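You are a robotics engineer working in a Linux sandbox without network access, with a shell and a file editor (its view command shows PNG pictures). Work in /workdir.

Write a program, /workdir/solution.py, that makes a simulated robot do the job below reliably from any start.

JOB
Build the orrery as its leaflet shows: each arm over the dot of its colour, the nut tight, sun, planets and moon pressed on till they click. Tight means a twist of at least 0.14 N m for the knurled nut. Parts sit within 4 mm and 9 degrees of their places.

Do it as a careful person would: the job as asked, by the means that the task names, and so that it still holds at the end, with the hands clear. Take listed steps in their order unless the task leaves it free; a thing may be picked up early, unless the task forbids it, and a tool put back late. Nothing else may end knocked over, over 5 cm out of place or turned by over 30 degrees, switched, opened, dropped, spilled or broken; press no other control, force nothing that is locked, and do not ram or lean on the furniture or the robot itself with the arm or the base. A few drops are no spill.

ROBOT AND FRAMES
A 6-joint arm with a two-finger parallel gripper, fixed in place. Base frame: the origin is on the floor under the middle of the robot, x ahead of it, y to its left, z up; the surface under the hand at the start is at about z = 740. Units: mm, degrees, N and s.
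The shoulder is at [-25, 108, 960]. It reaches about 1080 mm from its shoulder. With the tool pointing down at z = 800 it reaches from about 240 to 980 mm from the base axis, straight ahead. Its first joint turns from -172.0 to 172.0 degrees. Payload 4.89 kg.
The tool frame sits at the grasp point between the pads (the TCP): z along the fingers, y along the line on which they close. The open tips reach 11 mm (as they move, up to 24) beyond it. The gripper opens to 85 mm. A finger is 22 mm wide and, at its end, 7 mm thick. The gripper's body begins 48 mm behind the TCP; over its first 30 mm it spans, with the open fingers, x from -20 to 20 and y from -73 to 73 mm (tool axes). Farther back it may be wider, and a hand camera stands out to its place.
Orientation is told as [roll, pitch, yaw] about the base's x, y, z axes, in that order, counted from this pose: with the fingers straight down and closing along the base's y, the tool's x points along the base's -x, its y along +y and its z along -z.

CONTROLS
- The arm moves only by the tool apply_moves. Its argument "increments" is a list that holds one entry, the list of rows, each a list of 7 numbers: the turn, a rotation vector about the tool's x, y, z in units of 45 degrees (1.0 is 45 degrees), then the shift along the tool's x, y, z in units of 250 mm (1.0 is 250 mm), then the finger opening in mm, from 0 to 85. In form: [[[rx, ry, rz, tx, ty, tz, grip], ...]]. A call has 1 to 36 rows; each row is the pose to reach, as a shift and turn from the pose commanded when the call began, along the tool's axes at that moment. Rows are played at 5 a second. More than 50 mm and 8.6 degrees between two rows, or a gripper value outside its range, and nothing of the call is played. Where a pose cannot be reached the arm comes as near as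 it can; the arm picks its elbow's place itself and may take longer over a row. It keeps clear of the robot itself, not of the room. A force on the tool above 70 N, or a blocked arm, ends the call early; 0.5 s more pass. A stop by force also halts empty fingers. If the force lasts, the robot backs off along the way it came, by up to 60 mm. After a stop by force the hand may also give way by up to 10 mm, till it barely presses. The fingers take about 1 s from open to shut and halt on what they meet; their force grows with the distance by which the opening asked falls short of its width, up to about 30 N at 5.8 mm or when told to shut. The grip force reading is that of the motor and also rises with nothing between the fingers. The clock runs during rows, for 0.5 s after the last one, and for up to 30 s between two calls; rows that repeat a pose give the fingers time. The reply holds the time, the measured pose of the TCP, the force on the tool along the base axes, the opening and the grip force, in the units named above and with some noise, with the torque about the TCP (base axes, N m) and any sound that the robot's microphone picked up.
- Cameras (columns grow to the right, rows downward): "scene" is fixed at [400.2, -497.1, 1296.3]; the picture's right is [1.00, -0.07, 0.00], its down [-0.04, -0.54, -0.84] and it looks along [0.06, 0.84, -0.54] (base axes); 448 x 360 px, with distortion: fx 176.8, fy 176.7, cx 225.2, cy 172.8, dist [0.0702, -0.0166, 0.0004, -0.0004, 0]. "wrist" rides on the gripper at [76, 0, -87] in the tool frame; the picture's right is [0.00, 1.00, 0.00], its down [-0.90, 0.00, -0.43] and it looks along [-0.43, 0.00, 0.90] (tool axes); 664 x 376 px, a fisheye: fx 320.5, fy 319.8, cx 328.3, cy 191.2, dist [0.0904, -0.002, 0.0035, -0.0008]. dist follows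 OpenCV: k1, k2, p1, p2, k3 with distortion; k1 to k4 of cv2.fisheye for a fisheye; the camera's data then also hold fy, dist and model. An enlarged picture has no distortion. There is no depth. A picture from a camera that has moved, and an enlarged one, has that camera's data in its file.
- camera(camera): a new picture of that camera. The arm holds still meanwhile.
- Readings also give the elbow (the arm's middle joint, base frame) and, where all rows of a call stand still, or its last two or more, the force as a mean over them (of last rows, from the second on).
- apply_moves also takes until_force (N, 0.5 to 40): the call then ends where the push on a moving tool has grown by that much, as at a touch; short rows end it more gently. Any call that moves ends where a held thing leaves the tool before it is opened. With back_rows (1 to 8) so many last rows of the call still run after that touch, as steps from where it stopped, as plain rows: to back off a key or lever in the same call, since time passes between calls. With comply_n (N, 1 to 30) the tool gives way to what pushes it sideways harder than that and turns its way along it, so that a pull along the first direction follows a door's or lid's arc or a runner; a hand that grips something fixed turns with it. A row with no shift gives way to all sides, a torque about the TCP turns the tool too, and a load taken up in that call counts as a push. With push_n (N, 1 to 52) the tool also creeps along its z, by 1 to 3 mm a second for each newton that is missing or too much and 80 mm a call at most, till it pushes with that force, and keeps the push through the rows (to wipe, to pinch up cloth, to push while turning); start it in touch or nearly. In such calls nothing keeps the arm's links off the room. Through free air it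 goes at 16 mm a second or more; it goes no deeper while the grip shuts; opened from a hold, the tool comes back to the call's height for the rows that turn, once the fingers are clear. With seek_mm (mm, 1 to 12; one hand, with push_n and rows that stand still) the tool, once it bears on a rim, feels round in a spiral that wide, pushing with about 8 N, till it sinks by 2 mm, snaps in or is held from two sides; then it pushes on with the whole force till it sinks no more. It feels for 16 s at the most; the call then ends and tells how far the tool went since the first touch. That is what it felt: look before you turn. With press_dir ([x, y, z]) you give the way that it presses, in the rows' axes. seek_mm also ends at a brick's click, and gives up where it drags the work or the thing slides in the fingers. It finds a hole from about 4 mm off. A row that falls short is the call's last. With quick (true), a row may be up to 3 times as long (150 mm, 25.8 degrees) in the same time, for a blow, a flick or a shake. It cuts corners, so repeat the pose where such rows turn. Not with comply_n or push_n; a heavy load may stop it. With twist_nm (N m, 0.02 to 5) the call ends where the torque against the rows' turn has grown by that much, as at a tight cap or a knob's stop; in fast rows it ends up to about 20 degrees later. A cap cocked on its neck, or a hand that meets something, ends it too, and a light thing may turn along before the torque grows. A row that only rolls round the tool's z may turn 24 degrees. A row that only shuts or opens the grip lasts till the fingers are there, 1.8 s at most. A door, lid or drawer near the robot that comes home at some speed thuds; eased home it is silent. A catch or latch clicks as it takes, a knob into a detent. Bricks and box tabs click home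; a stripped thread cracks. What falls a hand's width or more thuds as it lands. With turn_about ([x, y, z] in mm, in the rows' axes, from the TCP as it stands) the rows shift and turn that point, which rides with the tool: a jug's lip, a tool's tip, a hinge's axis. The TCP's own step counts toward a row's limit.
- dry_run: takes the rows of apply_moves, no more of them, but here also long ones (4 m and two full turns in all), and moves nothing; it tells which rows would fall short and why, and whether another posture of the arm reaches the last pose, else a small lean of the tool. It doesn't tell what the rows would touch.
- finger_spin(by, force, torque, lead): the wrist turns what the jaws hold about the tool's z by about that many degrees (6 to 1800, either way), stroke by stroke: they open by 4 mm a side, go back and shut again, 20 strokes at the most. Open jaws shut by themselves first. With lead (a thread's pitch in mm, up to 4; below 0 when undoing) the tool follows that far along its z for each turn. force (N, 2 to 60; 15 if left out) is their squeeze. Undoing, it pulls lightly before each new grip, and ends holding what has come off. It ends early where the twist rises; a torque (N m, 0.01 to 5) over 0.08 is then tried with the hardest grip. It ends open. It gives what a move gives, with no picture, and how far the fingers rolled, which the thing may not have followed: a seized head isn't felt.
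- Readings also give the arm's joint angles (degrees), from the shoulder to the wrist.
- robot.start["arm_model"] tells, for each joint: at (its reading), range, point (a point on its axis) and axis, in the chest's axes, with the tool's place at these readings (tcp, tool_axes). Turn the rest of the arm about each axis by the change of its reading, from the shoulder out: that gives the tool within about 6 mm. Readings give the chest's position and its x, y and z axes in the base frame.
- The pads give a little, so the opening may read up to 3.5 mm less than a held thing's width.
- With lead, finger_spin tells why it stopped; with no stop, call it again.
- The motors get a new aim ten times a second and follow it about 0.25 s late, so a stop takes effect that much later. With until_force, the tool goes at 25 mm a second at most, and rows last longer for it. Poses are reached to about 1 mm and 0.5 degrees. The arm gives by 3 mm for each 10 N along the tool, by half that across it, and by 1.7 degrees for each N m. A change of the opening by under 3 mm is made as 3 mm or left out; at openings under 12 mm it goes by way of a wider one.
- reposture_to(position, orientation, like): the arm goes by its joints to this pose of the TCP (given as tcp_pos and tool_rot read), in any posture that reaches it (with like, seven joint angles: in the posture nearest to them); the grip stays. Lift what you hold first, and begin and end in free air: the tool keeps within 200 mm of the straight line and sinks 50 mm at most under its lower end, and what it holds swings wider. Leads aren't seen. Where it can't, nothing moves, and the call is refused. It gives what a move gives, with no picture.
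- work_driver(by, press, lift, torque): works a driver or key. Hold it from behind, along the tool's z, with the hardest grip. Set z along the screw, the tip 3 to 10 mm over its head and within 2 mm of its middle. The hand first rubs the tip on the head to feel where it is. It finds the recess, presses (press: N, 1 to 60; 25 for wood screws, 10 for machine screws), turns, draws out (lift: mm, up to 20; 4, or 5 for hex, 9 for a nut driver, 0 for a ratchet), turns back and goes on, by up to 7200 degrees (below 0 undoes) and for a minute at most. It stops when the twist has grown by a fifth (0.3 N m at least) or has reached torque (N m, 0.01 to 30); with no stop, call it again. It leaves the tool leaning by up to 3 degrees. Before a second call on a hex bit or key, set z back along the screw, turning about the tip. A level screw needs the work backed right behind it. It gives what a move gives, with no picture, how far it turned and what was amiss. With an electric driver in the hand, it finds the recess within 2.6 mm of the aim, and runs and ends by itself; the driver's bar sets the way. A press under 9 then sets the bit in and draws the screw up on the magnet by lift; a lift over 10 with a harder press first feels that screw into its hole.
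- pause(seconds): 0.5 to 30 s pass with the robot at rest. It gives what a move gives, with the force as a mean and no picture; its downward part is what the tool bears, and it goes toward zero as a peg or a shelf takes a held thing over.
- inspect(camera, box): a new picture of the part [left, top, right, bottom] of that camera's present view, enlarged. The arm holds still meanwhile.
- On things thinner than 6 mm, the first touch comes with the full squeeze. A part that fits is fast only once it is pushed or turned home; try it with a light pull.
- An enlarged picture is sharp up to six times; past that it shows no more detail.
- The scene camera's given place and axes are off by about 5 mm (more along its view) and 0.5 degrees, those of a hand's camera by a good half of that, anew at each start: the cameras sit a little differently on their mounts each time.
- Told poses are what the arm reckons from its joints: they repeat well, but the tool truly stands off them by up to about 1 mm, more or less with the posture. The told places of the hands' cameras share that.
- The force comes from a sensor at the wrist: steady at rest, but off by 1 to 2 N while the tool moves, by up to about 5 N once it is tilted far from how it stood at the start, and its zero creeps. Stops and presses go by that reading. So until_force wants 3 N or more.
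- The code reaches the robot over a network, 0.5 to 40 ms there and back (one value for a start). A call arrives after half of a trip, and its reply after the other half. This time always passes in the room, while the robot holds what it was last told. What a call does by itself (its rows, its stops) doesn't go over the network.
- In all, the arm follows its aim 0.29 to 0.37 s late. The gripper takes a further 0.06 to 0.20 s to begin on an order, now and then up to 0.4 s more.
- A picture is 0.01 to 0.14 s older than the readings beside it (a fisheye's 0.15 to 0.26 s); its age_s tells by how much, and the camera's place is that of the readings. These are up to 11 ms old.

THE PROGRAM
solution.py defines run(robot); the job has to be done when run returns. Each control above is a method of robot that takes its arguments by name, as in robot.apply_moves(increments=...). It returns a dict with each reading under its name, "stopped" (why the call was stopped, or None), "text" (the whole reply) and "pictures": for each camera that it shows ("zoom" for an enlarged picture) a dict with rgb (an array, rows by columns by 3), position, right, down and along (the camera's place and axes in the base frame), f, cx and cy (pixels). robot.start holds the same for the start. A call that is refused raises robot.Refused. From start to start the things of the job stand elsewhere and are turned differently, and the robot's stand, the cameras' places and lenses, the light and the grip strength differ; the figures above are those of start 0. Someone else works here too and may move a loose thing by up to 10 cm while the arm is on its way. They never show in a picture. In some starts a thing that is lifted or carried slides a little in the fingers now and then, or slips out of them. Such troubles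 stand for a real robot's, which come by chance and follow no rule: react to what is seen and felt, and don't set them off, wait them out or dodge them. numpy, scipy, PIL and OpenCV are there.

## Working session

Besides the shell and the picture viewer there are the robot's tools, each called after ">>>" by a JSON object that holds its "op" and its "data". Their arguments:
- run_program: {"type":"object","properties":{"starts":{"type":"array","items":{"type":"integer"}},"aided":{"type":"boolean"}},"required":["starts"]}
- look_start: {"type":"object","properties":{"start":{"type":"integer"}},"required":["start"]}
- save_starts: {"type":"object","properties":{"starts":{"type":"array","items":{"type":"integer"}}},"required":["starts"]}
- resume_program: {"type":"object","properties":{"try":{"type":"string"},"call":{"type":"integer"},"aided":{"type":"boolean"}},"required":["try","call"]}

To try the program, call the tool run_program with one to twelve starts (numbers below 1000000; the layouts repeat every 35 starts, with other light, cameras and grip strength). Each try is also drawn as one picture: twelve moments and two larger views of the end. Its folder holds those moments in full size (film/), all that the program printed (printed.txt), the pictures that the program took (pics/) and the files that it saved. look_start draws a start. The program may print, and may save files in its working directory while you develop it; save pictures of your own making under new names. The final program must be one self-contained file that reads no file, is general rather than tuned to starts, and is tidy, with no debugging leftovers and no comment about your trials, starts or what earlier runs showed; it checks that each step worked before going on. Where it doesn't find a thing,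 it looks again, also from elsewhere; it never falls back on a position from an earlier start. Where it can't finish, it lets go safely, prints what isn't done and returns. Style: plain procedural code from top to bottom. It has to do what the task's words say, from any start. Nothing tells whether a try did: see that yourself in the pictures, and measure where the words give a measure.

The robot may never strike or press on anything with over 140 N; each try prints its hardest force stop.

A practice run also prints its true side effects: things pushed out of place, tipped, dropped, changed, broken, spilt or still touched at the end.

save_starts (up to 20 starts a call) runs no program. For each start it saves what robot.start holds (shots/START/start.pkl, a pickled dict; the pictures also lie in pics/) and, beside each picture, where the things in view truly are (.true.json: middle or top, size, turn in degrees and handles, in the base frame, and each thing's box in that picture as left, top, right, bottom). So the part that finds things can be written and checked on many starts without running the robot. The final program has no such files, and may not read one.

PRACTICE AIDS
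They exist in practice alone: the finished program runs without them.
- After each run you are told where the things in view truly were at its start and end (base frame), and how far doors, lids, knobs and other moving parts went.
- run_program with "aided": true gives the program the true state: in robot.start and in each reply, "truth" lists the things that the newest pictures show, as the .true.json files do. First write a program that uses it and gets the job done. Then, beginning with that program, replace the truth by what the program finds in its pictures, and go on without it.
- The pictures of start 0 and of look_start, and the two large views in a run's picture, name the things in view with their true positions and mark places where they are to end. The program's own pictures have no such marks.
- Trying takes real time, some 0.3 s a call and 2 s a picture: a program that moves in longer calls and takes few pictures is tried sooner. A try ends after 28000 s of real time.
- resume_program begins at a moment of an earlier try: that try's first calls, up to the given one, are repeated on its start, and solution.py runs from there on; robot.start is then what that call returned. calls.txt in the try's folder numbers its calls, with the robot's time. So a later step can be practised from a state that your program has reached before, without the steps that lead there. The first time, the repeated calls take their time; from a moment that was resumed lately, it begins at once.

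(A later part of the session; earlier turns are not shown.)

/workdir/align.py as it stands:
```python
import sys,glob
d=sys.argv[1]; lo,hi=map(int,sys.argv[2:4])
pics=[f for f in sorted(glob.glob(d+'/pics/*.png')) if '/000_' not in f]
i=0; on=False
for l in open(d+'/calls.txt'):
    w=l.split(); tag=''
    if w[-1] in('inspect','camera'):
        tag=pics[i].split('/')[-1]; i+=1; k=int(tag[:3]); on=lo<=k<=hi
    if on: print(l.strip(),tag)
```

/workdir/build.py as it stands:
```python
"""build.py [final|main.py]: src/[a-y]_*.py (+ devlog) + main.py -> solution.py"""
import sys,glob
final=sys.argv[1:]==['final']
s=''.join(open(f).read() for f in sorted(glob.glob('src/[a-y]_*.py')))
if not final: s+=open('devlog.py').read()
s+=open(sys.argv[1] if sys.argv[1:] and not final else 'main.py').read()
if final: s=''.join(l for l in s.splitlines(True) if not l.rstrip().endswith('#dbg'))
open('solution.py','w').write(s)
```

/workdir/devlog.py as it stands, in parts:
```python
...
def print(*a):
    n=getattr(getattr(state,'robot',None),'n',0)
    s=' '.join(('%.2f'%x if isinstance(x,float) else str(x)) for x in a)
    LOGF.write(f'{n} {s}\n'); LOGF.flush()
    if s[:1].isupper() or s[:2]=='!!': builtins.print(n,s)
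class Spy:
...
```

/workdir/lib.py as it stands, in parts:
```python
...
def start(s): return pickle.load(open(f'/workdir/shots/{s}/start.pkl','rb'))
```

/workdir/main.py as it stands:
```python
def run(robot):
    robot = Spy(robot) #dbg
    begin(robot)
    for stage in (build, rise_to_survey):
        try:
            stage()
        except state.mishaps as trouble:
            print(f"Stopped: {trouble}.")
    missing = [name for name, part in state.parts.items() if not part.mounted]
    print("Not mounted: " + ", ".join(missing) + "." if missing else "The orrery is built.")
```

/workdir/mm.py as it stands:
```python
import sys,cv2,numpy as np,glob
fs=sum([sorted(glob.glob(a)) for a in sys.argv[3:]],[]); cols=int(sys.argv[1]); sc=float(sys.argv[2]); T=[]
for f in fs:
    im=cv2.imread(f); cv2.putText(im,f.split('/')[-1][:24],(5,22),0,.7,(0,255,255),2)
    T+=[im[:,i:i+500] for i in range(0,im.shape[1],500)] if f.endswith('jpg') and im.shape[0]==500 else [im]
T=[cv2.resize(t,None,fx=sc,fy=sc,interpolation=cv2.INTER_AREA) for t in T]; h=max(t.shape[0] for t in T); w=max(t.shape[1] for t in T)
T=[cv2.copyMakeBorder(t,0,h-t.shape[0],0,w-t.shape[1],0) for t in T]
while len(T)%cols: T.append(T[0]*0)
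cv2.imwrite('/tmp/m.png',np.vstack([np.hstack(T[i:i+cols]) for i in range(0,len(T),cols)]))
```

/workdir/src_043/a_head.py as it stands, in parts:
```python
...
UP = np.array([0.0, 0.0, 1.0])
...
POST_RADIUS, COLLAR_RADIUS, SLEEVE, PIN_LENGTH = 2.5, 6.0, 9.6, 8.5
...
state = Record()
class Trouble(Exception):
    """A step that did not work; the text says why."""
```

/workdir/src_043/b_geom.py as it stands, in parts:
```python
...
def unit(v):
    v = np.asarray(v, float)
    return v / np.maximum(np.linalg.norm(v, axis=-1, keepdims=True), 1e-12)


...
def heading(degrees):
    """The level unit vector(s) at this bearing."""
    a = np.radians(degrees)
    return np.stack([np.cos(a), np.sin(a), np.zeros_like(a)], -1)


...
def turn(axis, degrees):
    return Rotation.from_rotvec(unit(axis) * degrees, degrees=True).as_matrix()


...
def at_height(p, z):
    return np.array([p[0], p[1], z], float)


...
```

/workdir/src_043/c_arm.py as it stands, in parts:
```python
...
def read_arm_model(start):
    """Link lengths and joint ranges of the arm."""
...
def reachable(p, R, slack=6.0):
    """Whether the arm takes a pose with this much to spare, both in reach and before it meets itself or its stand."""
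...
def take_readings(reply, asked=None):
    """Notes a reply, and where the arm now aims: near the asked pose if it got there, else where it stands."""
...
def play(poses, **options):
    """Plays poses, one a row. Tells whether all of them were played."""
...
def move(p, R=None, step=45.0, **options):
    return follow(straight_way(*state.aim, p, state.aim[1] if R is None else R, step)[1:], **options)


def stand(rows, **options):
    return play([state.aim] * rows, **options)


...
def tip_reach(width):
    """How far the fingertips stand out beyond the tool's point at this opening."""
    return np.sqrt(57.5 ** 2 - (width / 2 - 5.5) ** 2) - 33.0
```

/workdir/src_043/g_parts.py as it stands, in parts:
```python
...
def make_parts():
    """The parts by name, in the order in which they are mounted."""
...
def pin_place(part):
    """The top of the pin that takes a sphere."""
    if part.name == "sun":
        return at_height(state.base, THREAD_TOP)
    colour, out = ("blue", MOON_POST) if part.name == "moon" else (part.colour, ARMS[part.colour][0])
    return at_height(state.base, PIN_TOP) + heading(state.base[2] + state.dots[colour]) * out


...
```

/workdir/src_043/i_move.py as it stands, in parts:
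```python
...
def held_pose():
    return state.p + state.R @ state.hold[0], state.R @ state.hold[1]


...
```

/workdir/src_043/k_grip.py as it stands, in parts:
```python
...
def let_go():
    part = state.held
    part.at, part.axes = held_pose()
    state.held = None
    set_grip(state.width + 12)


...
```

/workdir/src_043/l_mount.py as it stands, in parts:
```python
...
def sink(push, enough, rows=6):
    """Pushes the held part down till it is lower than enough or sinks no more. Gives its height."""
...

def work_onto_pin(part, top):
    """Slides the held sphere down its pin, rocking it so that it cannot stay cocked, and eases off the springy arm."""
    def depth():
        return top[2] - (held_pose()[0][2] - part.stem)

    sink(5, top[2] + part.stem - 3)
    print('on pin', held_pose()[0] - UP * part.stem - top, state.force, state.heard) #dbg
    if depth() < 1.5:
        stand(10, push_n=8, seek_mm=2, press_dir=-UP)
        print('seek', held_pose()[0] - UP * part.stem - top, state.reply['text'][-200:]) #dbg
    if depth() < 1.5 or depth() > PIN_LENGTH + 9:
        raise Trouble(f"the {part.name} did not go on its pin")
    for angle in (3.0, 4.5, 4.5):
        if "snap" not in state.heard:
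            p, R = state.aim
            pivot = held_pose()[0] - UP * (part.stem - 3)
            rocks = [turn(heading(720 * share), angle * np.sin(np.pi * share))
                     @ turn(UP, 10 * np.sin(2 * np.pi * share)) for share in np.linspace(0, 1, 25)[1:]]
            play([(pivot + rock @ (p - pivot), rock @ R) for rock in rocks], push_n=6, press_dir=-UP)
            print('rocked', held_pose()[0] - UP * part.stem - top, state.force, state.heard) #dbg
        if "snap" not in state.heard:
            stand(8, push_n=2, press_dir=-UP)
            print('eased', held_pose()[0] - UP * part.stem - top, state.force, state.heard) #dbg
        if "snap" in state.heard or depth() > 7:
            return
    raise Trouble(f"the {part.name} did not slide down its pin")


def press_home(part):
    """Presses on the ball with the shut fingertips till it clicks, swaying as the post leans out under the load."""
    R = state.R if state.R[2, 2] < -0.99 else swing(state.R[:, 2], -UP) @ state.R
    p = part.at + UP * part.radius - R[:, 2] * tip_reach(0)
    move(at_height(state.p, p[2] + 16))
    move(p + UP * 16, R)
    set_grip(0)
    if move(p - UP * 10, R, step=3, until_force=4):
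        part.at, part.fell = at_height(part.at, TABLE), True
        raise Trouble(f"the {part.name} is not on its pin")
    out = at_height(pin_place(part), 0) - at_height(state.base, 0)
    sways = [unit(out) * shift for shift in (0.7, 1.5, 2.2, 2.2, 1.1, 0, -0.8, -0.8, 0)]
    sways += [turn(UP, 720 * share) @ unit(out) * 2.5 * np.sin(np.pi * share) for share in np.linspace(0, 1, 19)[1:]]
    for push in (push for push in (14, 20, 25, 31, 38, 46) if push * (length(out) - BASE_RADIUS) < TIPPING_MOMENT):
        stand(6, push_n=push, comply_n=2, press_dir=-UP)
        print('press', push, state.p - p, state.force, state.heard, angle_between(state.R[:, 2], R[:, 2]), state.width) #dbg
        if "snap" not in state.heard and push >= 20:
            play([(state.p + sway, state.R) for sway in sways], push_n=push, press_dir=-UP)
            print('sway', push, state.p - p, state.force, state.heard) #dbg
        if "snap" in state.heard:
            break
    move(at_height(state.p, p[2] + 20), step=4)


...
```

```bash
cd /workdir && cat > m_pin.py <<'E'
def tell(tag, name):
    r = state.robot.inspect(camera='wrist', box=[268, 130, 388, 250])
    things = r.get('truth', {})
    things = things['things'] if isinstance(things, dict) and 'things' in things else things
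    print(tag, state.p, np.round(state.force, 1), state.width, state.heard,
          [(t.get('centre'), t.get('tilt')) for n in name for t in things or [] if t['name'] == n])
def rock(part, angle, push=6):
    p, R = state.aim
    pivot = held_pose()[0] - UP * (part.stem - 3)
    rocks = [turn(heading(720 * share), angle * np.sin(np.pi * share))
             @ turn(UP, 10 * np.sin(2 * np.pi * share)) for share in np.linspace(0, 1, 25)[1:]]
    play([(pivot + rock @ (p - pivot), rock @ R) for rock in rocks], push_n=push, press_dir=-UP)
def setup(robot, name):
    state.robot, state.mount, state.held, state.heard = robot, np.zeros(6), None, ""
    state.flight, state.barred = [], []
    take_readings(robot.start)
    state.arm, state.parts, state.grip = read_arm_model(robot.start), make_parts(), 0.0
    part = state.held = state.parts[name]
    state.hold = np.array([0, 0, tip_reach(part.width) - min(0.8 * part.radius, 8)]), state.R.T
    return part
def run(robot):
    part, N = setup(robot, 'moon'), ['white moon', 'blue arm']
    tell('start', N)
    for angle in (4.5, 4.5, 7):
        rock(part, angle); tell('rocked', N)
        stand(8, push_n=2, press_dir=-UP); tell('eased', N)
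E
python build.py m_pin.py; cat devlog.py | head -60
```

```text
import time, builtins, pickle
np.set_printoptions(precision=1,suppress=True,linewidth=200)
LOGF=open('log.txt','w')
def print(*a):
    n=getattr(getattr(state,'robot',None),'n',0)
    s=' '.join(('%.2f'%x if isinstance(x,float) else str(x)) for x in a)
    LOGF.write(f'{n} {s}\n'); LOGF.flush()
    if s[:1].isupper() or s[:2]=='!!': builtins.print(n,s)
class Spy:
    def __init__(s,r): s.r=r; s.n=0; s.start=r.start; s.Refused=r.Refused
    def __getattr__(s,k):
        f=getattr(s.r,k)
        def g(**a):
            x=f(**a); s.n+=1
            if k in ('inspect','camera'):
                with open('poses.pkl','ab') as fh: pickle.dump((s.n,state.p,state.R,state.width,getattr(state,'hold',None),getattr(state.held,'name',None),getattr(state,'base',None)),fh)
            if isinstance(x,dict):
                if x.get('stopped') and 'as much as was asked' not in x['stopped'] and 'torque asked' not in x['stopped']: print('!!' if 'seek_mm' not in a else 'stop',x['stopped'][:150],x['tcp_pos'],x['grip_width'])
                if x.get('heard'): print('heard' if x['heard']=='snap' else '!! heard',x['heard'])
                if 'out of reach' in x.get('text',''): print('!! out of reach',x['tcp_pos'])
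            return x
        return g
def note(tag,views,outline,*a):
    print('see',tag,*a)
    ims=[]
    for v in views:
        im=v.rgb.copy()
        if outline:
            o=outline(v)
            for u in project(v,o[o[:,6]>0,:3]):
                if np.all(np.abs(u)<5000): cv2.circle(im,(int(u[0]*16),int(u[1]*16)),28,(0,255,255),-1,cv2.LINE_AA,4)
        ims.append(cv2.resize(im,(500,500),interpolation=cv2.INTER_AREA))
    if ims: cv2.imwrite(f"n{state.robot.n:04d}_{tag.replace(' ','_')}.jpg",np.hstack(ims)[:,:,::-1])
def checkpoint():
    import pickle
    pickle.dump({k:v for k,v in vars(state).items() if k not in ('robot','survey','reply','mishaps')},open(f'ck{state.robot.n}.pkl','wb'))
```

>>> {"op": "resume_program", "data": {"try": "044_start109", "call": 497, "aided": true}}

```text
start 109: the program ran to its end; ended at 1381 s after 13 calls; force stops 0; side effects: orr moon is still touched; picture: runs/046_start109/film.png
truly, at the start (base frame, mm): orrery base middle [719.0, 260.0, 812.0], turned 48.0 degrees; gear wheel middle [753.0, -107.0, 745.0], turned -80.0 degrees; purple arm middle [543.0, 168.0, 786.0], turned -71.0 degrees; orange arm middle [449.0, 410.0, 780.0], turned 49.0 degrees; red arm middle [619.0, 345.0, 774.0], turned -147.0 degrees; blue arm middle [455.0, 308.0, 768.0], turned -115.0 degrees; green arm middle [608.0, 459.0, 762.0], turned 171.0 degrees; black arm middle [529.0, 32.0, 756.0], turned 127.0 degrees; purple planet middle [841.0, 82.0, 767.0], turned 148.0 degrees; orange planet middle [742.0, 37.0, 753.0], turned 159.0 degrees; blue planet middle [806.0, 367.0, 749.0], turned -6.0 degrees; white moon middle [850.0, 307.0, 746.0], turned 37.0 degrees; black planet middle [833.0, 209.0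, 746.0], turned 8.0 degrees; knurled nut middle [655.0, 115.0, 746.0], turned 72.0 degrees; yellow sun middle [1043.0, 87.0, 756.0], turned 45.0 degrees; green candle middle [262.0, 403.0, 795.0], turned -45.0 degrees
truly, at the end (base frame, mm): orrery base middle [719.0, 260.0, 812.0], turned 48.0 degrees; gear wheel middle [720.0, 260.0, 785.0], turned 108.0 degrees; purple arm middle [651.0, 274.0, 835.0], turned 168.0 degrees; orange arm middle [759.0, 305.0, 842.0], turned 48.0 degrees; red arm middle [735.0, 213.0, 848.0], turned -72.0 degrees; blue arm middle [702.0, 313.0, 852.0], turned 108.0 degrees; green arm middle [698.0, 235.0, 860.0], turned -131.0 degrees; black arm middle [743.0, 255.0, 866.0], turned -13.0 degrees; purple planet middle [841.0, 82.0, 767.0], turned 148.0 degrees; orange planet middle [719.0, 68.0, 759.0], turned 114.0 degrees; red planet middle [622.0, 67.0, 753.0], turned 166.0 degrees; blue planet middle [707.0, 464.0, 755.0], turned 33.0 degrees; white moon middle [681.0, 371.0, 881.0], turned 136.0 degrees; green planet middle [675.0, 209.0, 889.0], turned 95.0 degrees; black planet middle [770.0, 249.0, 886.0], turned 11.0 degrees; knurled nut middle [719.0, 260.0, 869.0], turned -76.0 degrees
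```

```bash
cd /workdir && cp /tmp/final_043.py solution.py; d=$(ls -d runs/046*); cat $d/log.txt; python mm.py 4 0.55 $(ls $d/pics/*zoom.png | tail -7)
```

```text
<function Robot.__getattr__.<locals>.call at 0x7feb5b83bb00> start [674.3 368.1 909.1] [-0.8 -0.1  3. ] 11.60  [([681.0, 370.0, 887.0], 6), ([703.0, 313.0, 852.0], 3)]
<function Robot.__getattr__.<locals>.call at 0x7feb4b1400e0> rocked [674.6 368.9 907.7] [-0.2 -0.4  5.8] 11.60  [([682.0, 371.0, 886.0], 8), ([703.0, 314.0, 851.0], 3)]
<function Robot.__getattr__.<locals>.call at 0x7feb4b1400e0> eased [674.4 368.3 908.8] [ 0.2 -0.6  3. ] 11.60  [([682.0, 370.0, 887.0], 7), ([703.0, 313.0, 852.0], 3)]
<function Robot.__getattr__.<locals>.call at 0x7feb4b1400e0> rocked [674.5 368.8 907.1] [-0.9  0.4  6.1] 11.60  [([682.0, 371.0, 885.0], 9), ([703.0, 314.0, 851.0], 3)]
<function Robot.__getattr__.<locals>.call at 0x7feb4b1400e0> eased [674.7 368.2 908.5] [-0.5 -0.   3.3] 11.60  [([682.0, 371.0, 887.0], 9), ([703.0, 313.0, 852.0], 2)]
<function Robot.__getattr__.<locals>.call at 0x7feb4b17ff60> rocked [674.3 369.1 901.5] [-0.2  3.   6.1] 11.60  [([681.0, 372.0, 880.0], 7), ([702.0, 313.0, 851.0], 3)]
<function Robot.__getattr__.<locals>.call at 0x7feb4b17ff60> eased [674.3 368.8 903.2] [0.1 1.7 3.2] 11.60  [([681.0, 371.0, 881.0], 7), ([702.0, 313.0, 852.0], 2)]
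```

```bash
cd /workdir && python - <<'E'
from ed import sub
import re
s=open('src/l_mount.py').read()
a=s.index('def work_onto_pin'); b=s.index('def press_home')
new='''def rock(part, angle):
    """Pushes the held sphere down while swaying it round its sleeve's mouth, less widely where reach is short."""
    (p, R), poses = state.aim, []
    pivot = held_pose()[0] - UP * (part.stem - 3)
    for share in np.linspace(0, 1, 25)[1:]:
        for tilt in (angle, 3.0):
            sway = turn(heading(720 * share), tilt * np.sin(np.pi * share)) @ turn(UP, 10 * np.sin(2 * np.pi * share))
            pose = pivot + sway @ (p - pivot), sway @ R
            if reachable(*pose, 1):
                break
        poses.append(pose)
    play(poses, push_n=6, press_dir=-UP)


def work_onto_pin(part, top):
    """Slides the held sphere down its pin, rocking it so that it cannot stay cocked, and eases off the springy arm.

    The pin sags under the push, so a sleeve that seems only just down is rocked again, more widely.
    """
    def depth():
        return top[2] - (held_pose()[0][2] - part.stem)

    sink(5, top[2] + part.stem - 3)
    print('on pin', held_pose()[0] - UP * part.stem - top, state.force, state.heard) #dbg
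    if depth() < 1.5:
        stand(10, push_n=8, seek_mm=2, press_dir=-UP)
        print('seek', held_pose()[0] - UP * part.stem - top, state.reply['text'][-200:]) #dbg
    if depth() < 1.5 or depth() > PIN_LENGTH + 9:
        raise Trouble(f"the {part.name} did not go on its pin")
    for angle, enough in ((3.0, PIN_LENGTH + 1), (7.0, PIN_LENGTH - 1), (8.5, PIN_LENGTH - 1.5)):
        if "snap" not in state.heard:
            rock(part, angle)
            print('rocked', held_pose()[0] - UP * part.stem - top, state.force, state.heard) #dbg
        if "snap" not in state.heard:
            stand(8, push_n=2, press_dir=-UP)
            print('eased', held_pose()[0] - UP * part.stem - top, state.force, state.heard) #dbg
        if "snap" in state.heard or depth() > enough:
            return
    raise Trouble(f"the {part.name} did not slide down its pin")


'''
open('src/l_mount.py','w').write(s[:a]+new+s[b:])
m=open('m_pin.py').read()
m=m[:m.index('def rock')]+m[m.index('def setup'):m.index('def run')]+'''def run(robot):
    part, N = setup(Spy(robot), 'moon'), ['white moon', 'blue arm']
    state.base, state.dots = np.array([719.0, 260, 48]), {'blue': 60}
    tell('start', N)
    work_onto_pin(part, held_pose()[0] - UP * (part.stem - 7.5))
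    tell('worked', N)
    let_go(); tell('let go', N)
    press_home(part); tell('pressed', N)
'''
open('m_pin.py','w').write(m)
E
python - <<'E'
import numpy as np
from scipy.spatial.transform import Rotation as Ro
def sway(s,t): 
    h=np.radians(720*s); return Ro.from_rotvec(np.array([np.cos(h),np.sin(h),0])*np.radians(t*np.sin(np.pi*s)))*Ro.from_rotvec([0,0,np.radians(10*np.sin(2*np.pi*s))])
S=np.linspace(0,1,25)
print(max(np.degrees((sway(a,t).inv()*sway(b,u)).magnitude()) for a,b in zip(S,S[1:]) for t in (3,8.5) for u in (3,8.5)))
E
python build.py m_pin.py
```

```text
6.675796801396241
```

>>> {"op": "resume_program", "data": {"try": "044_start109", "call": 497, "aided": true}}

```text
start 109: the program ran to its end; ended at 1396 s after 18 calls; force stops 0; side effects: none; picture: runs/047_start109/film.png
truly, at the start (base frame, mm): orrery base middle [719.0, 260.0, 812.0], turned 48.0 degrees; gear wheel middle [753.0, -107.0, 745.0], turned -80.0 degrees; purple arm middle [543.0, 168.0, 786.0], turned -71.0 degrees; orange arm middle [449.0, 410.0, 780.0], turned 49.0 degrees; red arm middle [619.0, 345.0, 774.0], turned -147.0 degrees; blue arm middle [455.0, 308.0, 768.0], turned -115.0 degrees; green arm middle [608.0, 459.0, 762.0], turned 171.0 degrees; black arm middle [529.0, 32.0, 756.0], turned 127.0 degrees; purple planet middle [841.0, 82.0, 767.0], turned 148.0 degrees; orange planet middle [742.0, 37.0, 753.0], turned 159.0 degrees; blue planet middle [806.0, 367.0, 749.0], turned -6.0 degrees; white moon middle [850.0, 307.0, 746.0], turned 37.0 degrees; black planet middle [833.0, 209.0, 746.0], turned 8.0 degrees; knurled nut middle [655.0, 115.0, 746.0], turned 72.0 degrees; yellow sun middle [1043.0, 87.0, 756.0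], turned 45.0 degrees; green candle middle [262.0, 403.0, 795.0], turned -45.0 degrees
truly, at the end (base frame, mm): orrery base middle [719.0, 260.0, 812.0], turned 48.0 degrees; gear wheel middle [720.0, 260.0, 785.0], turned 108.0 degrees; purple arm middle [651.0, 275.0, 835.0], turned 168.0 degrees; orange arm middle [759.0, 305.0, 841.0], turned 48.0 degrees; red arm middle [735.0, 213.0, 849.0], turned -72.0 degrees; blue arm middle [703.0, 313.0, 852.0], turned 107.0 degrees; green arm middle [698.0, 235.0, 860.0], turned -131.0 degrees; black arm middle [743.0, 254.0, 866.0], turned -13.0 degrees; purple planet middle [841.0, 82.0, 767.0], turned 148.0 degrees; orange planet middle [719.0, 68.0, 759.0], turned 114.0 degrees; red planet middle [622.0, 67.0, 753.0], turned 166.0 degrees; blue planet middle [707.0, 464.0, 755.0], turned 33.0 degrees; white moon middle [684.0, 372.0, 881.0], turned 112.0 degrees; green planet middle [674.0, 209.0, 889.0], turned 94.0 degrees; black planet middle [770.0, 248.0, 886.0], turned 11.0 degrees; knurled nut middle [719.0, 260.0, 869.0], turned -76.0 degrees
```

```bash
cd /workdir && cp /tmp/final_043.py solution.py; d=$(ls -d runs/047*); cat $d/log.txt; python align.py runs/039_start73 540 600 | head -70
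```

```text
1 start [674.3 368.1 909.1] [-0.8 -0.1  3. ] 11.60  [([681.0, 370.0, 887.0], 6), ([703.0, 313.0, 852.0], 3)]
2 sink 5 -5.49 [-0.5  0.1  3.9]
2 on pin [ 0.4  0.7 -8.5] [-0.5  0.1  3.9] 
3 rocked [ 0.2  0.6 -9. ] [-1.1 -0.6  5.3] 
4 eased [ 0.  -0.3 -7.7] [-0.7 -1.3  3.2] 
5 rocked [ 0.3  0.4 -9.7] [-0.7 -0.3  5.2] 
6 eased [-0.  -0.1 -8.6] [-0.5 -0.4  2.8] 
7 worked [674.3 367.9 908. ] [-0.5 -0.4  2.8] 11.60  [([682.0, 371.0, 886.0], 12), ([703.0, 313.0, 852.0], 3)]
9 let go [674.3 367.9 908. ] [-0.5  0.1  0.9] 23.50  [([684.0, 372.0, 883.0], 1), ([703.0, 313.0, 853.0], 1)]
14 press 14 [ 0.2  0.9 -9.3] [-0.1  1.1  9.4]  0.10 0.00
15 press 20 [ -0.3   2.3 -12.1] [-0.7  2.3 17.1]  0.22 0.00
16 heard snap
16 sway 20 [ -0.5   3.8 -13.3] [-1.8  4.8 21.1] snap
18 pressed [680.5 371.4 930.6] [ 0.6 -0.2  1.3] 0.00 snap [([684.0, 372.0, 881.0], 2), ([703.0, 313.0, 852.0], 2)]
496 1357.7 s inspect 551_zoom.png
497 1361.3 s apply_moves 
498 1361.3 s inspect 553_zoom.png
499 1366.0 s apply_moves 
500 1373.0 s apply_moves 
501 1374.7 s apply_moves 
502 1376.3 s apply_moves 
503 1381.7 s apply_moves 
504 1381.8 s inspect 560_zoom.png
505 1385.3 s apply_moves 
506 1385.3 s inspect 562_zoom.png
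507 1388.1 s apply_moves 
508 1388.2 s inspect 564_zoom.png
509 1390.1 s apply_moves 
510 1392.0 s apply_moves 
511 1397.5 s apply_moves 
512 1399.8 s apply_moves 
513 1402.1 s apply_moves 
514 1403.4 s apply_moves 
515 1404.7 s apply_moves 
516 1406.2 s apply_moves 
517 1408.4 s apply_moves 
518 1410.3 s apply_moves 
519 1412.6 s apply_moves 
520 1415.4 s apply_moves 
521 1415.5 s inspect 577_zoom.png
522 1419.0 s apply_moves 
523 1419.0 s inspect 579_zoom.png
524 1427.6 s apply_moves 
525 1434.5 s apply_moves 
526 1436.1 s apply_moves 
527 1437.8 s apply_moves 
528 1444.5 s apply_moves 
529 1444.6 s inspect 586_zoom.png
530 1448.1 s apply_moves 
531 1448.1 s inspect 588_zoom.png
532 1451.0 s apply_moves 
533 1452.7 s apply_moves 
534 1452.7 s inspect 591_zoom.png
535 1454.7 s apply_moves 
536 1456.6 s apply_moves 
537 1462.1 s apply_moves 
538 1464.4 s apply_moves 
539 1465.9 s apply_moves 
540 1467.2 s apply_moves 
541 1468.5 s apply_moves 
542 1470.2 s apply_moves 
543 1473.1 s apply_moves 
544 1474.4 s apply_moves 
545 1475.9 s apply_moves 
546 1479.8 s apply_moves 
547 1481.7 s apply_moves 
```

```bash
cd /workdir && python - <<'E'
m=open('m_pin.py').read()
m=m[:m.index('def run')]+'''def run(robot):
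    part, N = setup(Spy(robot), 'moon'), ['white moon', 'blue arm']
    state.base, state.dots = np.array([719.0, 260, 48]), {'blue': 60}
    if RISE:
        move(state.p + UP * RISE); tell('raised', N)
    let_go(); tell('let go', N)
    stand(5); tell('later', N)
RISE = 0
'''
open('m_pin.py','w').write(m)
E
python build.py m_pin.py
```

```text
(no output)
```

>>> {"op": "resume_program", "data": {"try": "044_start109", "call": 497, "aided": true}}

```text
start 109: the program ran to its end; ended at 1360 s after 4 calls; force stops 0; side effects: none; picture: runs/048_start109/film.png
truly, at the start (base frame, mm): orrery base middle [719.0, 260.0, 812.0], turned 48.0 degrees; gear wheel middle [753.0, -107.0, 745.0], turned -80.0 degrees; purple arm middle [543.0, 168.0, 786.0], turned -71.0 degrees; orange arm middle [449.0, 410.0, 780.0], turned 49.0 degrees; red arm middle [619.0, 345.0, 774.0], turned -147.0 degrees; blue arm middle [455.0, 308.0, 768.0], turned -115.0 degrees; green arm middle [608.0, 459.0, 762.0], turned 171.0 degrees; black arm middle [529.0, 32.0, 756.0], turned 127.0 degrees; purple planet middle [841.0, 82.0, 767.0], turned 148.0 degrees; orange planet middle [742.0, 37.0, 753.0], turned 159.0 degrees; blue planet middle [806.0, 367.0, 749.0], turned -6.0 degrees; white moon middle [850.0, 307.0, 746.0], turned 37.0 degrees; black planet middle [833.0, 209.0, 746.0], turned 8.0 degrees; knurled nut middle [655.0, 115.0, 746.0], turned 72.0 degrees; yellow sun middle [1043.0, 87.0, 756.0], turned 45.0 degrees; green candle middle [262.0, 403.0, 795.0], turned -45.0 degrees
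truly, at the end (base frame, mm): orrery base middle [719.0, 260.0, 812.0], turned 48.0 degrees; gear wheel middle [720.0, 260.0, 785.0], turned 108.0 degrees; purple arm middle [651.0, 275.0, 835.0], turned 168.0 degrees; orange arm middle [760.0, 305.0, 842.0], turned 48.0 degrees; red arm middle [735.0, 213.0, 849.0], turned -72.0 degrees; blue arm middle [703.0, 313.0, 853.0], turned 107.0 degrees; green arm middle [698.0, 235.0, 860.0], turned -131.0 degrees; black arm middle [743.0, 254.0, 866.0], turned -13.0 degrees; purple planet middle [841.0, 82.0, 767.0], turned 148.0 degrees; orange planet middle [719.0, 68.0, 759.0], turned 114.0 degrees; red planet middle [622.0, 67.0, 753.0], turned 166.0 degrees; blue planet middle [707.0, 464.0, 755.0], turned 33.0 degrees; green planet middle [674.0, 208.0, 888.0], turned 94.0 degrees; black planet middle [770.0, 248.0, 885.0], turned 11.0 degrees; knurled nut middle [719.0, 260.0, 869.0], turned -76.0 degrees; yellow sun middle [730.0, -29.0, 762.0], turned -176.0 degrees
1 !! heard thud
```

```bash
cd /workdir && cat runs/048*/log.txt; sed -i 's/^RISE = .*/RISE = 1.6/' m_pin.py && python build.py m_pin.py
```

```text
1 !! heard thud
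2 let go [674.2 367.9 907.9] [-0.3 -0.6  1.2] 23.50 thud [([534.0, 196.0, 746.0], 88), ([703.0, 313.0, 853.0], 1)]
4 later [674.2 367.9 907.9] [-0.1 -0.7  1. ] 23.50 thud [([534.0, 196.0, 746.0], 88), ([703.0, 313.0, 853.0], 1)]
```

>>> {"op": "resume_program", "data": {"try": "044_start109", "call": 497, "aided": true}}

```text
start 109: the program ran to its end; ended at 1362 s after 6 calls; force stops 0; side effects: none; picture: runs/049_start109/film.png
truly, at the start (base frame, mm): orrery base middle [719.0, 260.0, 812.0], turned 48.0 degrees; gear wheel middle [753.0, -107.0, 745.0], turned -80.0 degrees; purple arm middle [543.0, 168.0, 786.0], turned -71.0 degrees; orange arm middle [449.0, 410.0, 780.0], turned 49.0 degrees; red arm middle [619.0, 345.0, 774.0], turned -147.0 degrees; blue arm middle [455.0, 308.0, 768.0], turned -115.0 degrees; green arm middle [608.0, 459.0, 762.0], turned 171.0 degrees; black arm middle [529.0, 32.0, 756.0], turned 127.0 degrees; purple planet middle [841.0, 82.0, 767.0], turned 148.0 degrees; orange planet middle [742.0, 37.0, 753.0], turned 159.0 degrees; blue planet middle [806.0, 367.0, 749.0], turned -6.0 degrees; white moon middle [850.0, 307.0, 746.0], turned 37.0 degrees; black planet middle [833.0, 209.0, 746.0], turned 8.0 degrees; knurled nut middle [655.0, 115.0, 746.0], turned 72.0 degrees; yellow sun middle [1043.0, 87.0, 756.0], turned 45.0 degrees; green candle middle [262.0, 403.0, 795.0], turned -45.0 degrees
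truly, at the end (base frame, mm): orrery base middle [719.0, 260.0, 812.0], turned 48.0 degrees; gear wheel middle [720.0, 260.0, 785.0], turned 108.0 degrees; purple arm middle [651.0, 275.0, 835.0], turned 168.0 degrees; orange arm middle [760.0, 305.0, 842.0], turned 48.0 degrees; red arm middle [735.0, 213.0, 849.0], turned -72.0 degrees; blue arm middle [703.0, 313.0, 853.0], turned 107.0 degrees; green arm middle [698.0, 235.0, 860.0], turned -131.0 degrees; black arm middle [743.0, 254.0, 866.0], turned -13.0 degrees; purple planet middle [841.0, 82.0, 767.0], turned 148.0 degrees; orange planet middle [719.0, 68.0, 759.0], turned 114.0 degrees; red planet middle [622.0, 67.0, 753.0], turned 166.0 degrees; blue planet middle [707.0, 464.0, 755.0], turned 33.0 degrees; white moon middle [567.0, 249.0, 746.0], turned -140.0 degrees; green planet middle [674.0, 208.0, 888.0], turned 94.0 degrees; black planet middle [770.0, 248.0, 885.0], turned 11.0 degrees; knurled nut middle [719.0, 260.0, 869.0], turned -76.0 degrees
3 !! heard thud
```

```bash
cd /workdir && cp /tmp/final_043.py solution.py; cat runs/049*/log.txt
```

```text
2 raised [674.3 367.9 909.9] [-0.6 -0.6  0.8] 11.60  [([681.0, 370.0, 888.0], 6), ([703.0, 313.0, 852.0], 2)]
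3 !! heard thud
4 let go [674.2 367.9 909.9] [-0.6 -0.6  0.6] 23.50 thud [([567.0, 249.0, 746.0], 88), ([703.0, 313.0, 853.0], 1)]
6 later [674.2 367.9 909.9] [-0.6 -0.6  0.6] 23.50 thud [([567.0, 249.0, 746.0], 88), ([703.0, 313.0, 853.0], 1)]
```

```bash
cd /workdir && python - <<'E'
m=open('m_pin.py').read()
m=m[:m.index('def run')]+'''def run(robot):
    part, N = setup(Spy(robot), 'moon'), ['white moon', 'blue arm']
    state.base, state.dots = np.array([719.0, 260, 48]), {'blue': 60}
    top = held_pose()[0] - UP * (part.stem + 3)
    tell('start', N); print('rot', robot.start['tool_rot'])
    for i in range(2):
        stand(6, push_n=5, comply_n=2, press_dir=-UP); tell('sink', N); print(held_pose()[0] - UP * part.stem - top, state.reply['tool_rot'])
    rock(part, 3); tell('rocked', N); print(held_pose()[0] - UP * part.stem - top, state.reply['tool_rot'])
    stand(8, push_n=2, press_dir=-UP); tell('eased', N); print(held_pose()[0] - UP * part.stem - top, state.reply['tool_rot'])
    let_go(); tell('let go', N)
'''
open('m_pin.py','w').write(m)
E
python build.py m_pin.py
```

```text
(no output)
```

>>> {"op": "resume_program", "data": {"try": "044_start109", "call": 493, "aided": true}}

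```text
start 109: the program ran to its end; ended at 1359 s after 11 calls; force stops 0; side effects: none; picture: runs/050_start109/film.png
truly, at the start (base frame, mm): orrery base middle [719.0, 260.0, 812.0], turned 48.0 degrees; gear wheel middle [753.0, -107.0, 745.0], turned -80.0 degrees; purple arm middle [543.0, 168.0, 786.0], turned -71.0 degrees; orange arm middle [449.0, 410.0, 780.0], turned 49.0 degrees; red arm middle [619.0, 345.0, 774.0], turned -147.0 degrees; blue arm middle [455.0, 308.0, 768.0], turned -115.0 degrees; green arm middle [608.0, 459.0, 762.0], turned 171.0 degrees; black arm middle [529.0, 32.0, 756.0], turned 127.0 degrees; purple planet middle [841.0, 82.0, 767.0], turned 148.0 degrees; orange planet middle [742.0, 37.0, 753.0], turned 159.0 degrees; blue planet middle [806.0, 367.0, 749.0], turned -6.0 degrees; white moon middle [850.0, 307.0, 746.0], turned 37.0 degrees; black planet middle [833.0, 209.0, 746.0], turned 8.0 degrees; knurled nut middle [655.0, 115.0, 746.0], turned 72.0 degrees; yellow sun middle [1043.0, 87.0, 756.0], turned 45.0 degrees; green candle middle [262.0, 403.0, 795.0], turned -45.0 degrees
truly, at the end (base frame, mm): orrery base middle [719.0, 260.0, 812.0], turned 48.0 degrees; gear wheel middle [720.0, 260.0, 785.0], turned 108.0 degrees; purple arm middle [651.0, 275.0, 835.0], turned 168.0 degrees; orange arm middle [760.0, 305.0, 842.0], turned 48.0 degrees; red arm middle [735.0, 213.0, 848.0], turned -72.0 degrees; blue arm middle [703.0, 313.0, 853.0], turned 107.0 degrees; green arm middle [697.0, 235.0, 860.0], turned -132.0 degrees; black arm middle [743.0, 253.0, 866.0], turned -15.0 degrees; purple planet middle [841.0, 82.0, 767.0], turned 148.0 degrees; orange planet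 middle [719.0, 68.0, 759.0], turned 114.0 degrees; red planet middle [622.0, 67.0, 753.0], turned 166.0 degrees; blue planet middle [707.0, 464.0, 755.0], turned 33.0 degrees; white moon middle [611.0, 232.0, 746.0], turned -13.0 degrees; green planet middle [673.0, 209.0, 887.0], turned 94.0 degrees; black planet middle [770.0, 246.0, 885.0], turned 8.0 degrees; knurled nut middle [719.0, 260.0, 869.0], turned -79.0 degrees
10 !! heard thud
```

```bash
cd /workdir && cp /tmp/final_043.py solution.py; d=$(ls -d runs/050*); cat $d/log.txt; python mm.py 3 0.7 $(ls $d/pics/*zoom.png | tail -6)
```

```text
1 start [675.2 368.4 920.1] [-0.2 -0.2  1. ] 11.60  [([682.0, 371.0, 898.0], 3), ([703.0, 313.0, 854.0], 0)]
1 rot [-1.2, -20.8, 20.4]
3 sink [675.1 368.6 915.2] [-0.6 -0.2  1.4] 11.60  [([682.0, 370.0, 893.0], 3), ([703.0, 313.0, 854.0], 0)]
3 [-0.1  0.2 -1.9] [-1.2, -20.8, 20.4]
5 sink [675.  368.5 911. ] [-0.5 -0.2  1.8] 11.60  [([682.0, 371.0, 889.0], 3), ([703.0, 313.0, 852.0], 2)]
5 [-0.2  0.1 -6.1] [-1.2, -20.8, 20.4]
7 rocked [674.8 367.9 908.2] [-1.3  0.1  5.8] 11.60  [([682.0, 370.0, 886.0], 5), ([703.0, 314.0, 851.0], 3)]
7 [-0.4 -0.4 -8.9] [-1.0, -20.9, 20.2]
9 eased [674.8 368.1 909.6] [-0.9 -0.3  3.3] 11.60  [([682.0, 370.0, 887.0], 4), ([703.0, 313.0, 852.0], 2)]
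9 [-0.4 -0.3 -7.5] [-1.0, -20.8, 20.1]
10 !! heard thud
11 let go [674.8 368.  909.6] [-0.3 -0.6  1.6] 24.10 thud [([611.0, 232.0, 746.0], 89), ([703.0, 313.0, 853.0], 1)]
```

View /tmp/m.png

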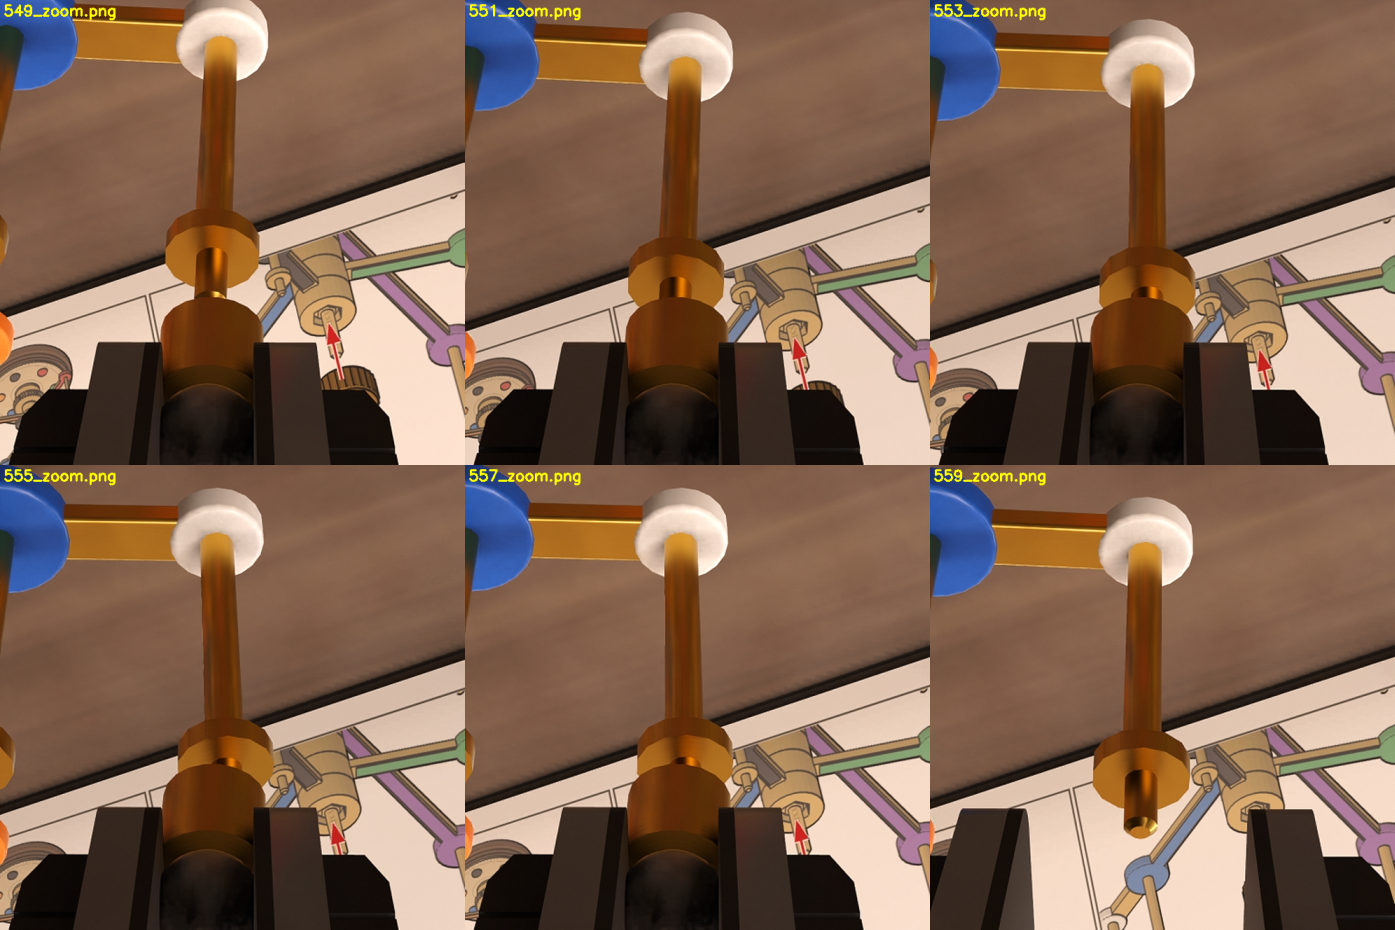

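```bash
cd /workdir && python - <<'E'
m=open('m_pin.py').read()
m=m[:m.index('def run')]+'''def rock(part, angle, outward, circle):
    (p, R), poses = state.aim, []
    pivot = held_pose()[0] - UP * (part.stem - 3)
    out = unit(at_height(pin_place(part), 0) - at_height(state.base, 0))
    for share in np.linspace(0, 1, 25)[1:]:
        wide = np.sin(np.pi * share)
        sway = turn(heading(720 * share), angle * wide) @ turn(UP, 10 * np.sin(2 * np.pi * share))
        poses.append((pivot + sway @ (p - pivot) + wide * (out * outward + circle * heading(720 * share - 90)), sway @ R))
    play(poses, push_n=6, press_dir=-UP)
def run(robot):
    part, N = setup(Spy(robot), 'moon'), ['white moon', 'blue arm']
    state.base, state.dots = np.array([719.0, 260, 48]), {'blue': 60}
    top = held_pose()[0] - UP * (part.stem + 3)
    for k in range(len(WAYS)):
        start = state.aim
        for i in range(2):
            stand(6, push_n=5, comply_n=2, press_dir=-UP)
        print('way', WAYS[k], held_pose()[0] - UP * part.stem - top)
        rock(part, *WAYS[k]); print('  rocked', held_pose()[0] - UP * part.stem - top, state.force)
        stand(8, push_n=2, press_dir=-UP); tell('  eased', N); print('  ', held_pose()[0] - UP * part.stem - top)
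        move(*start, step=3)
WAYS = [(3, 1.8, 0), (3, 0, 0), (3, 1.8, 0), (3, 0, 1.5), (3, 0, 0), (3, 1.2, 1.0), (0, 1.8, 0), (3, 0, 0), (3, 1.8, 0), (3, 0, 1.5), (3, 1.2, 1.0)]
'''
open('m_pin.py','w').write(m)
E
python build.py m_pin.py
```

```text
(no output)
```

>>> {"op": "resume_program", "data": {"try": "044_start109", "call": 493, "aided": true}}

```text
start 109: the program ran to its end; ended at 1499 s after 66 calls; force stops 0; side effects: orr moon is still touched; picture: runs/051_start109/film.png
truly, at the start (base frame, mm): orrery base middle [719.0, 260.0, 812.0], turned 48.0 degrees; gear wheel middle [753.0, -107.0, 745.0], turned -80.0 degrees; purple arm middle [543.0, 168.0, 786.0], turned -71.0 degrees; orange arm middle [449.0, 410.0, 780.0], turned 49.0 degrees; red arm middle [619.0, 345.0, 774.0], turned -147.0 degrees; blue arm middle [455.0, 308.0, 768.0], turned -115.0 degrees; green arm middle [608.0, 459.0, 762.0], turned 171.0 degrees; black arm middle [529.0, 32.0, 756.0], turned 127.0 degrees; purple planet middle [841.0, 82.0, 767.0], turned 148.0 degrees; orange planet middle [742.0, 37.0, 753.0], turned 159.0 degrees; blue planet middle [806.0, 367.0, 749.0], turned -6.0 degrees; white moon middle [850.0, 307.0, 746.0], turned 37.0 degrees; black planet middle [833.0, 209.0, 746.0], turned 8.0 degrees; knurled nut middle [655.0, 115.0, 746.0], turned 72.0 degrees; yellow sun middle [1043.0, 87.0, 756.0], turned 45.0 degrees; green candle middle [262.0, 403.0, 795.0], turned -45.0 degrees
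truly, at the end (base frame, mm): orrery base middle [720.0, 259.0, 812.0], turned 48.0 degrees; gear wheel middle [720.0, 259.0, 785.0], turned 108.0 degrees; purple arm middle [651.0, 273.0, 836.0], turned 168.0 degrees; orange arm middle [760.0, 303.0, 842.0], turned 47.0 degrees; red arm middle [735.0, 212.0, 848.0], turned -72.0 degrees; blue arm middle [703.0, 312.0, 854.0], turned 108.0 degrees; green arm middle [698.0, 234.0, 859.0], turned -131.0 degrees; black arm middle [744.0, 253.0, 866.0], turned -13.0 degrees; purple planet middle [841.0, 82.0, 767.0], turned 148.0 degrees; orange planet middle [719.0, 68.0, 759.0], turned 114.0 degrees; red planet middle [622.0, 67.0, 753.0], turned 166.0 degrees; blue planet middle [707.0, 464.0, 755.0], turned 33.0 degrees; white moon middle [684.0, 368.0, 897.0], turned 137.0 degrees; green planet middle [675.0, 207.0, 887.0], turned 95.0 degrees; black planet middle [771.0, 247.0, 884.0], turned 10.0 degrees; knurled nut middle [720.0, 259.0, 869.0], turned -73.0 degrees
```

```bash
cd /workdir && cp /tmp/final_043.py solution.py; d=$(ls -d runs/051*); cat $d/log.txt
```

```text
2 way (3, 1.8, 0) [-0.1  0.1 -7.4]
3   rocked [-0.6  0.2 -8.6] [-2.   2.7  5.6]
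5   eased [674.4 368.1 909.6] [-0.8 -0.2  2.9] 11.60  [([681.0, 370.0, 887.0], 5), ([703.0, 313.0, 852.0], 2)]
5    [-0.8 -0.3 -7.5]
8 way (3, 0, 0) [ 0.2  0.3 -7.2]
9   rocked [  0.    1.1 -15.2] [-2.   3.3  4.9]
11   eased [675.  368.7 903.7] [-1.2  2.5  3.2] 11.60  [([682.0, 371.0, 881.0], 4), ([702.0, 313.0, 852.0], 2)]
11    [ -0.2   0.3 -13.4]
14 way (3, 1.8, 0) [ 0.6  0.1 -6.6]
15   rocked [  0.5   1.1 -15.5] [-1.6  2.7  5.8]
17   eased [675.8 368.7 903.8] [-2.1  2.2  3.9] 11.60  [([683.0, 371.0, 882.0], 5), ([702.0, 313.0, 852.0], 2)]
17    [  0.6   0.4 -13.3]
20 way (3, 0, 1.5) [  0.2  -0.6 -10.4]
21   rocked [ -0.5   0.5 -15. ] [-1.8  4.1  5.2]
23   eased [674.9 368.6 903.8] [-1.1  2.9  3.2] 11.60  [([682.0, 371.0, 882.0], 4), ([702.0, 313.0, 852.0], 2)]
23    [ -0.3   0.2 -13.3]
26 way (3, 0, 0) [  0.1  -0.6 -11.5]
27   rocked [  0.7   0.8 -14.6] [-2.3  5.   5.3]
29   eased [675.4 368.1 903.9] [-1.2  4.2  3.4] 11.60  [([682.0, 371.0, 882.0], 5), ([702.0, 312.0, 852.0], 2)]
29    [  0.2  -0.2 -13.2]
32 way (3, 1.2, 1.0) [ 0.2 -0.3 -7.8]
33   rocked [  0.1   0.6 -15.3] [-2.   4.4  5.7]
35   eased [675.1 368.2 903.6] [-1.7  3.6  3.4] 11.60  [([682.0, 371.0, 882.0], 4), ([702.0, 312.0, 852.0], 2)]
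35    [ -0.1  -0.2 -13.5]
38 way (0, 1.8, 0) [ 0.8 -0.5 -7.3]
39   rocked [  0.7   0.6 -14.7] [-1.8  4.9  5.9]
41   eased [675.2 368.1 904.4] [-1.4  3.4  3.4] 11.60  [([682.0, 370.0, 882.0], 4), ([702.0, 312.0, 852.0], 2)]
41    [ -0.   -0.4 -12.7]
44 way (3, 0, 0) [ 1.1 -0.8 -7.2]
45   rocked [  0.8   0.1 -14. ] [-1.9  4.1  3.9]
47   eased [676.1 367.8 904.8] [-1.5  3.5  3.2] 11.60  [([683.0, 370.0, 883.0], 5), ([702.0, 312.0, 853.0], 2)]
47    [  1.   -0.6 -12.3]
50 way (3, 1.8, 0) [ 1.4 -1.6 -9. ]
51   rocked [ -0.    0.2 -14.8] [-1.9  4.8  5.2]
53   eased [675.5 368.1 904.3] [-1.6  3.8  3.5] 11.60  [([682.0, 370.0, 882.0], 5), ([702.0, 312.0, 852.0], 2)]
53    [  0.3  -0.3 -12.8]
56 way (3, 0, 1.5) [ 1.1 -1.1 -7.3]
57   rocked [  0.6   0.5 -15.2] [-1.   4.6  6.1]
59   eased [676.  367.9 904.2] [-1.2  4.1  3.4] 11.60  [([683.0, 370.0, 882.0], 5), ([702.0, 312.0, 852.0], 2)]
59    [  0.8  -0.6 -12.9]
62 way (3, 1.2, 1.0) [ 0.8 -0.9 -7.7]
63   rocked [  0.6   0.2 -15.3] [-2.4  4.3  6.3]
65   eased [675.8 367.8 904. ] [-1.3  3.7  3.5] 11.60  [([683.0, 370.0, 882.0], 6), ([702.0, 312.0, 852.0], 2)]
65    [  0.6  -0.6 -13.1]
```

```bash
cd /workdir && cmp solution.py /tmp/final_043.py && echo "solution.py is the validated build"; python - <<'E'
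m=open('m_pin.py').read()
m=m[:m.index('def run')]+'''def run(robot):
    part, N = setup(Spy(robot), 'moon'), ['white moon', 'blue arm']
    state.base, state.dots = np.array([719.0, 260, 48]), {'blue': 60}
    top = held_pose()[0] - UP * (part.stem + 3)
    start = state.aim
    for k, (lift, *way) in enumerate(WAYS):
        if lift is not None:
            move(start[0] - UP * (3 + lift), start[1], step=3)
        sink(5, top[2] + part.stem - 3)
        print('way', WAYS[k], held_pose()[0] - UP * part.stem - top)
        rock(part, *way); print('  rocked', held_pose()[0] - UP * part.stem - top, state.force)
        stand(8, push_n=2, press_dir=-UP); tell('  eased', N); print('  ', held_pose()[0] - UP * part.stem - top)
WAYS = [(None, 3, 0, 0), (1.5, 3, 0, 0), (1.5, 3, 0, 0), (1.5, 3, 0, 0)]
'''
open('m_pin.py','w').write(m)
E
python build.py m_pin.py
```

```text
solution.py is the validated build
```

>>> {"op": "resume_program", "data": {"try": "044_start109", "call": 493, "aided": true}}

```text
start 109: the program ran to its end; ended at 1392 s after 20 calls; force stops 0; side effects: orr moon is still touched; picture: runs/052_start109/film.png
truly, at the start (base frame, mm): orrery base middle [719.0, 260.0, 812.0], turned 48.0 degrees; gear wheel middle [753.0, -107.0, 745.0], turned -80.0 degrees; purple arm middle [543.0, 168.0, 786.0], turned -71.0 degrees; orange arm middle [449.0, 410.0, 780.0], turned 49.0 degrees; red arm middle [619.0, 345.0, 774.0], turned -147.0 degrees; blue arm middle [455.0, 308.0, 768.0], turned -115.0 degrees; green arm middle [608.0, 459.0, 762.0], turned 171.0 degrees; black arm middle [529.0, 32.0, 756.0], turned 127.0 degrees; purple planet middle [841.0, 82.0, 767.0], turned 148.0 degrees; orange planet middle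 [742.0, 37.0, 753.0], turned 159.0 degrees; blue planet middle [806.0, 367.0, 749.0], turned -6.0 degrees; white moon middle [850.0, 307.0, 746.0], turned 37.0 degrees; black planet middle [833.0, 209.0, 746.0], turned 8.0 degrees; knurled nut middle [655.0, 115.0, 746.0], turned 72.0 degrees; yellow sun middle [1043.0, 87.0, 756.0], turned 45.0 degrees; green candle middle [262.0, 403.0, 795.0], turned -45.0 degrees
truly, at the end (base frame, mm): orrery base middle [719.0, 260.0, 812.0], turned 48.0 degrees; gear wheel middle [720.0, 260.0, 785.0], turned 108.0 degrees; purple arm middle [651.0, 274.0, 835.0], turned 168.0 degrees; orange arm middle [759.0, 305.0, 842.0], turned 48.0 degrees; red arm middle [735.0, 213.0, 848.0], turned -71.0 degrees; blue arm middle [701.0, 312.0, 852.0], turned 109.0 degrees; green arm middle [698.0, 235.0, 860.0], turned -131.0 degrees; black arm middle [743.0, 254.0, 866.0], turned -15.0 degrees; purple planet middle [841.0, 82.0, 767.0], turned 148.0 degrees; orange planet middle [719.0, 68.0, 759.0], turned 114.0 degrees; red planet middle [622.0, 67.0, 753.0], turned 166.0 degrees; blue planet middle [707.0, 464.0, 755.0], turned 33.0 degrees; white moon middle [681.0, 371.0, 882.0], turned 139.0 degrees; green planet middle [674.0, 209.0, 889.0], turned 95.0 degrees; black planet middle [770.0, 247.0, 886.0], turned 9.0 degrees; knurled nut middle [719.0, 260.0, 869.0], turned -79.0 degrees
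```

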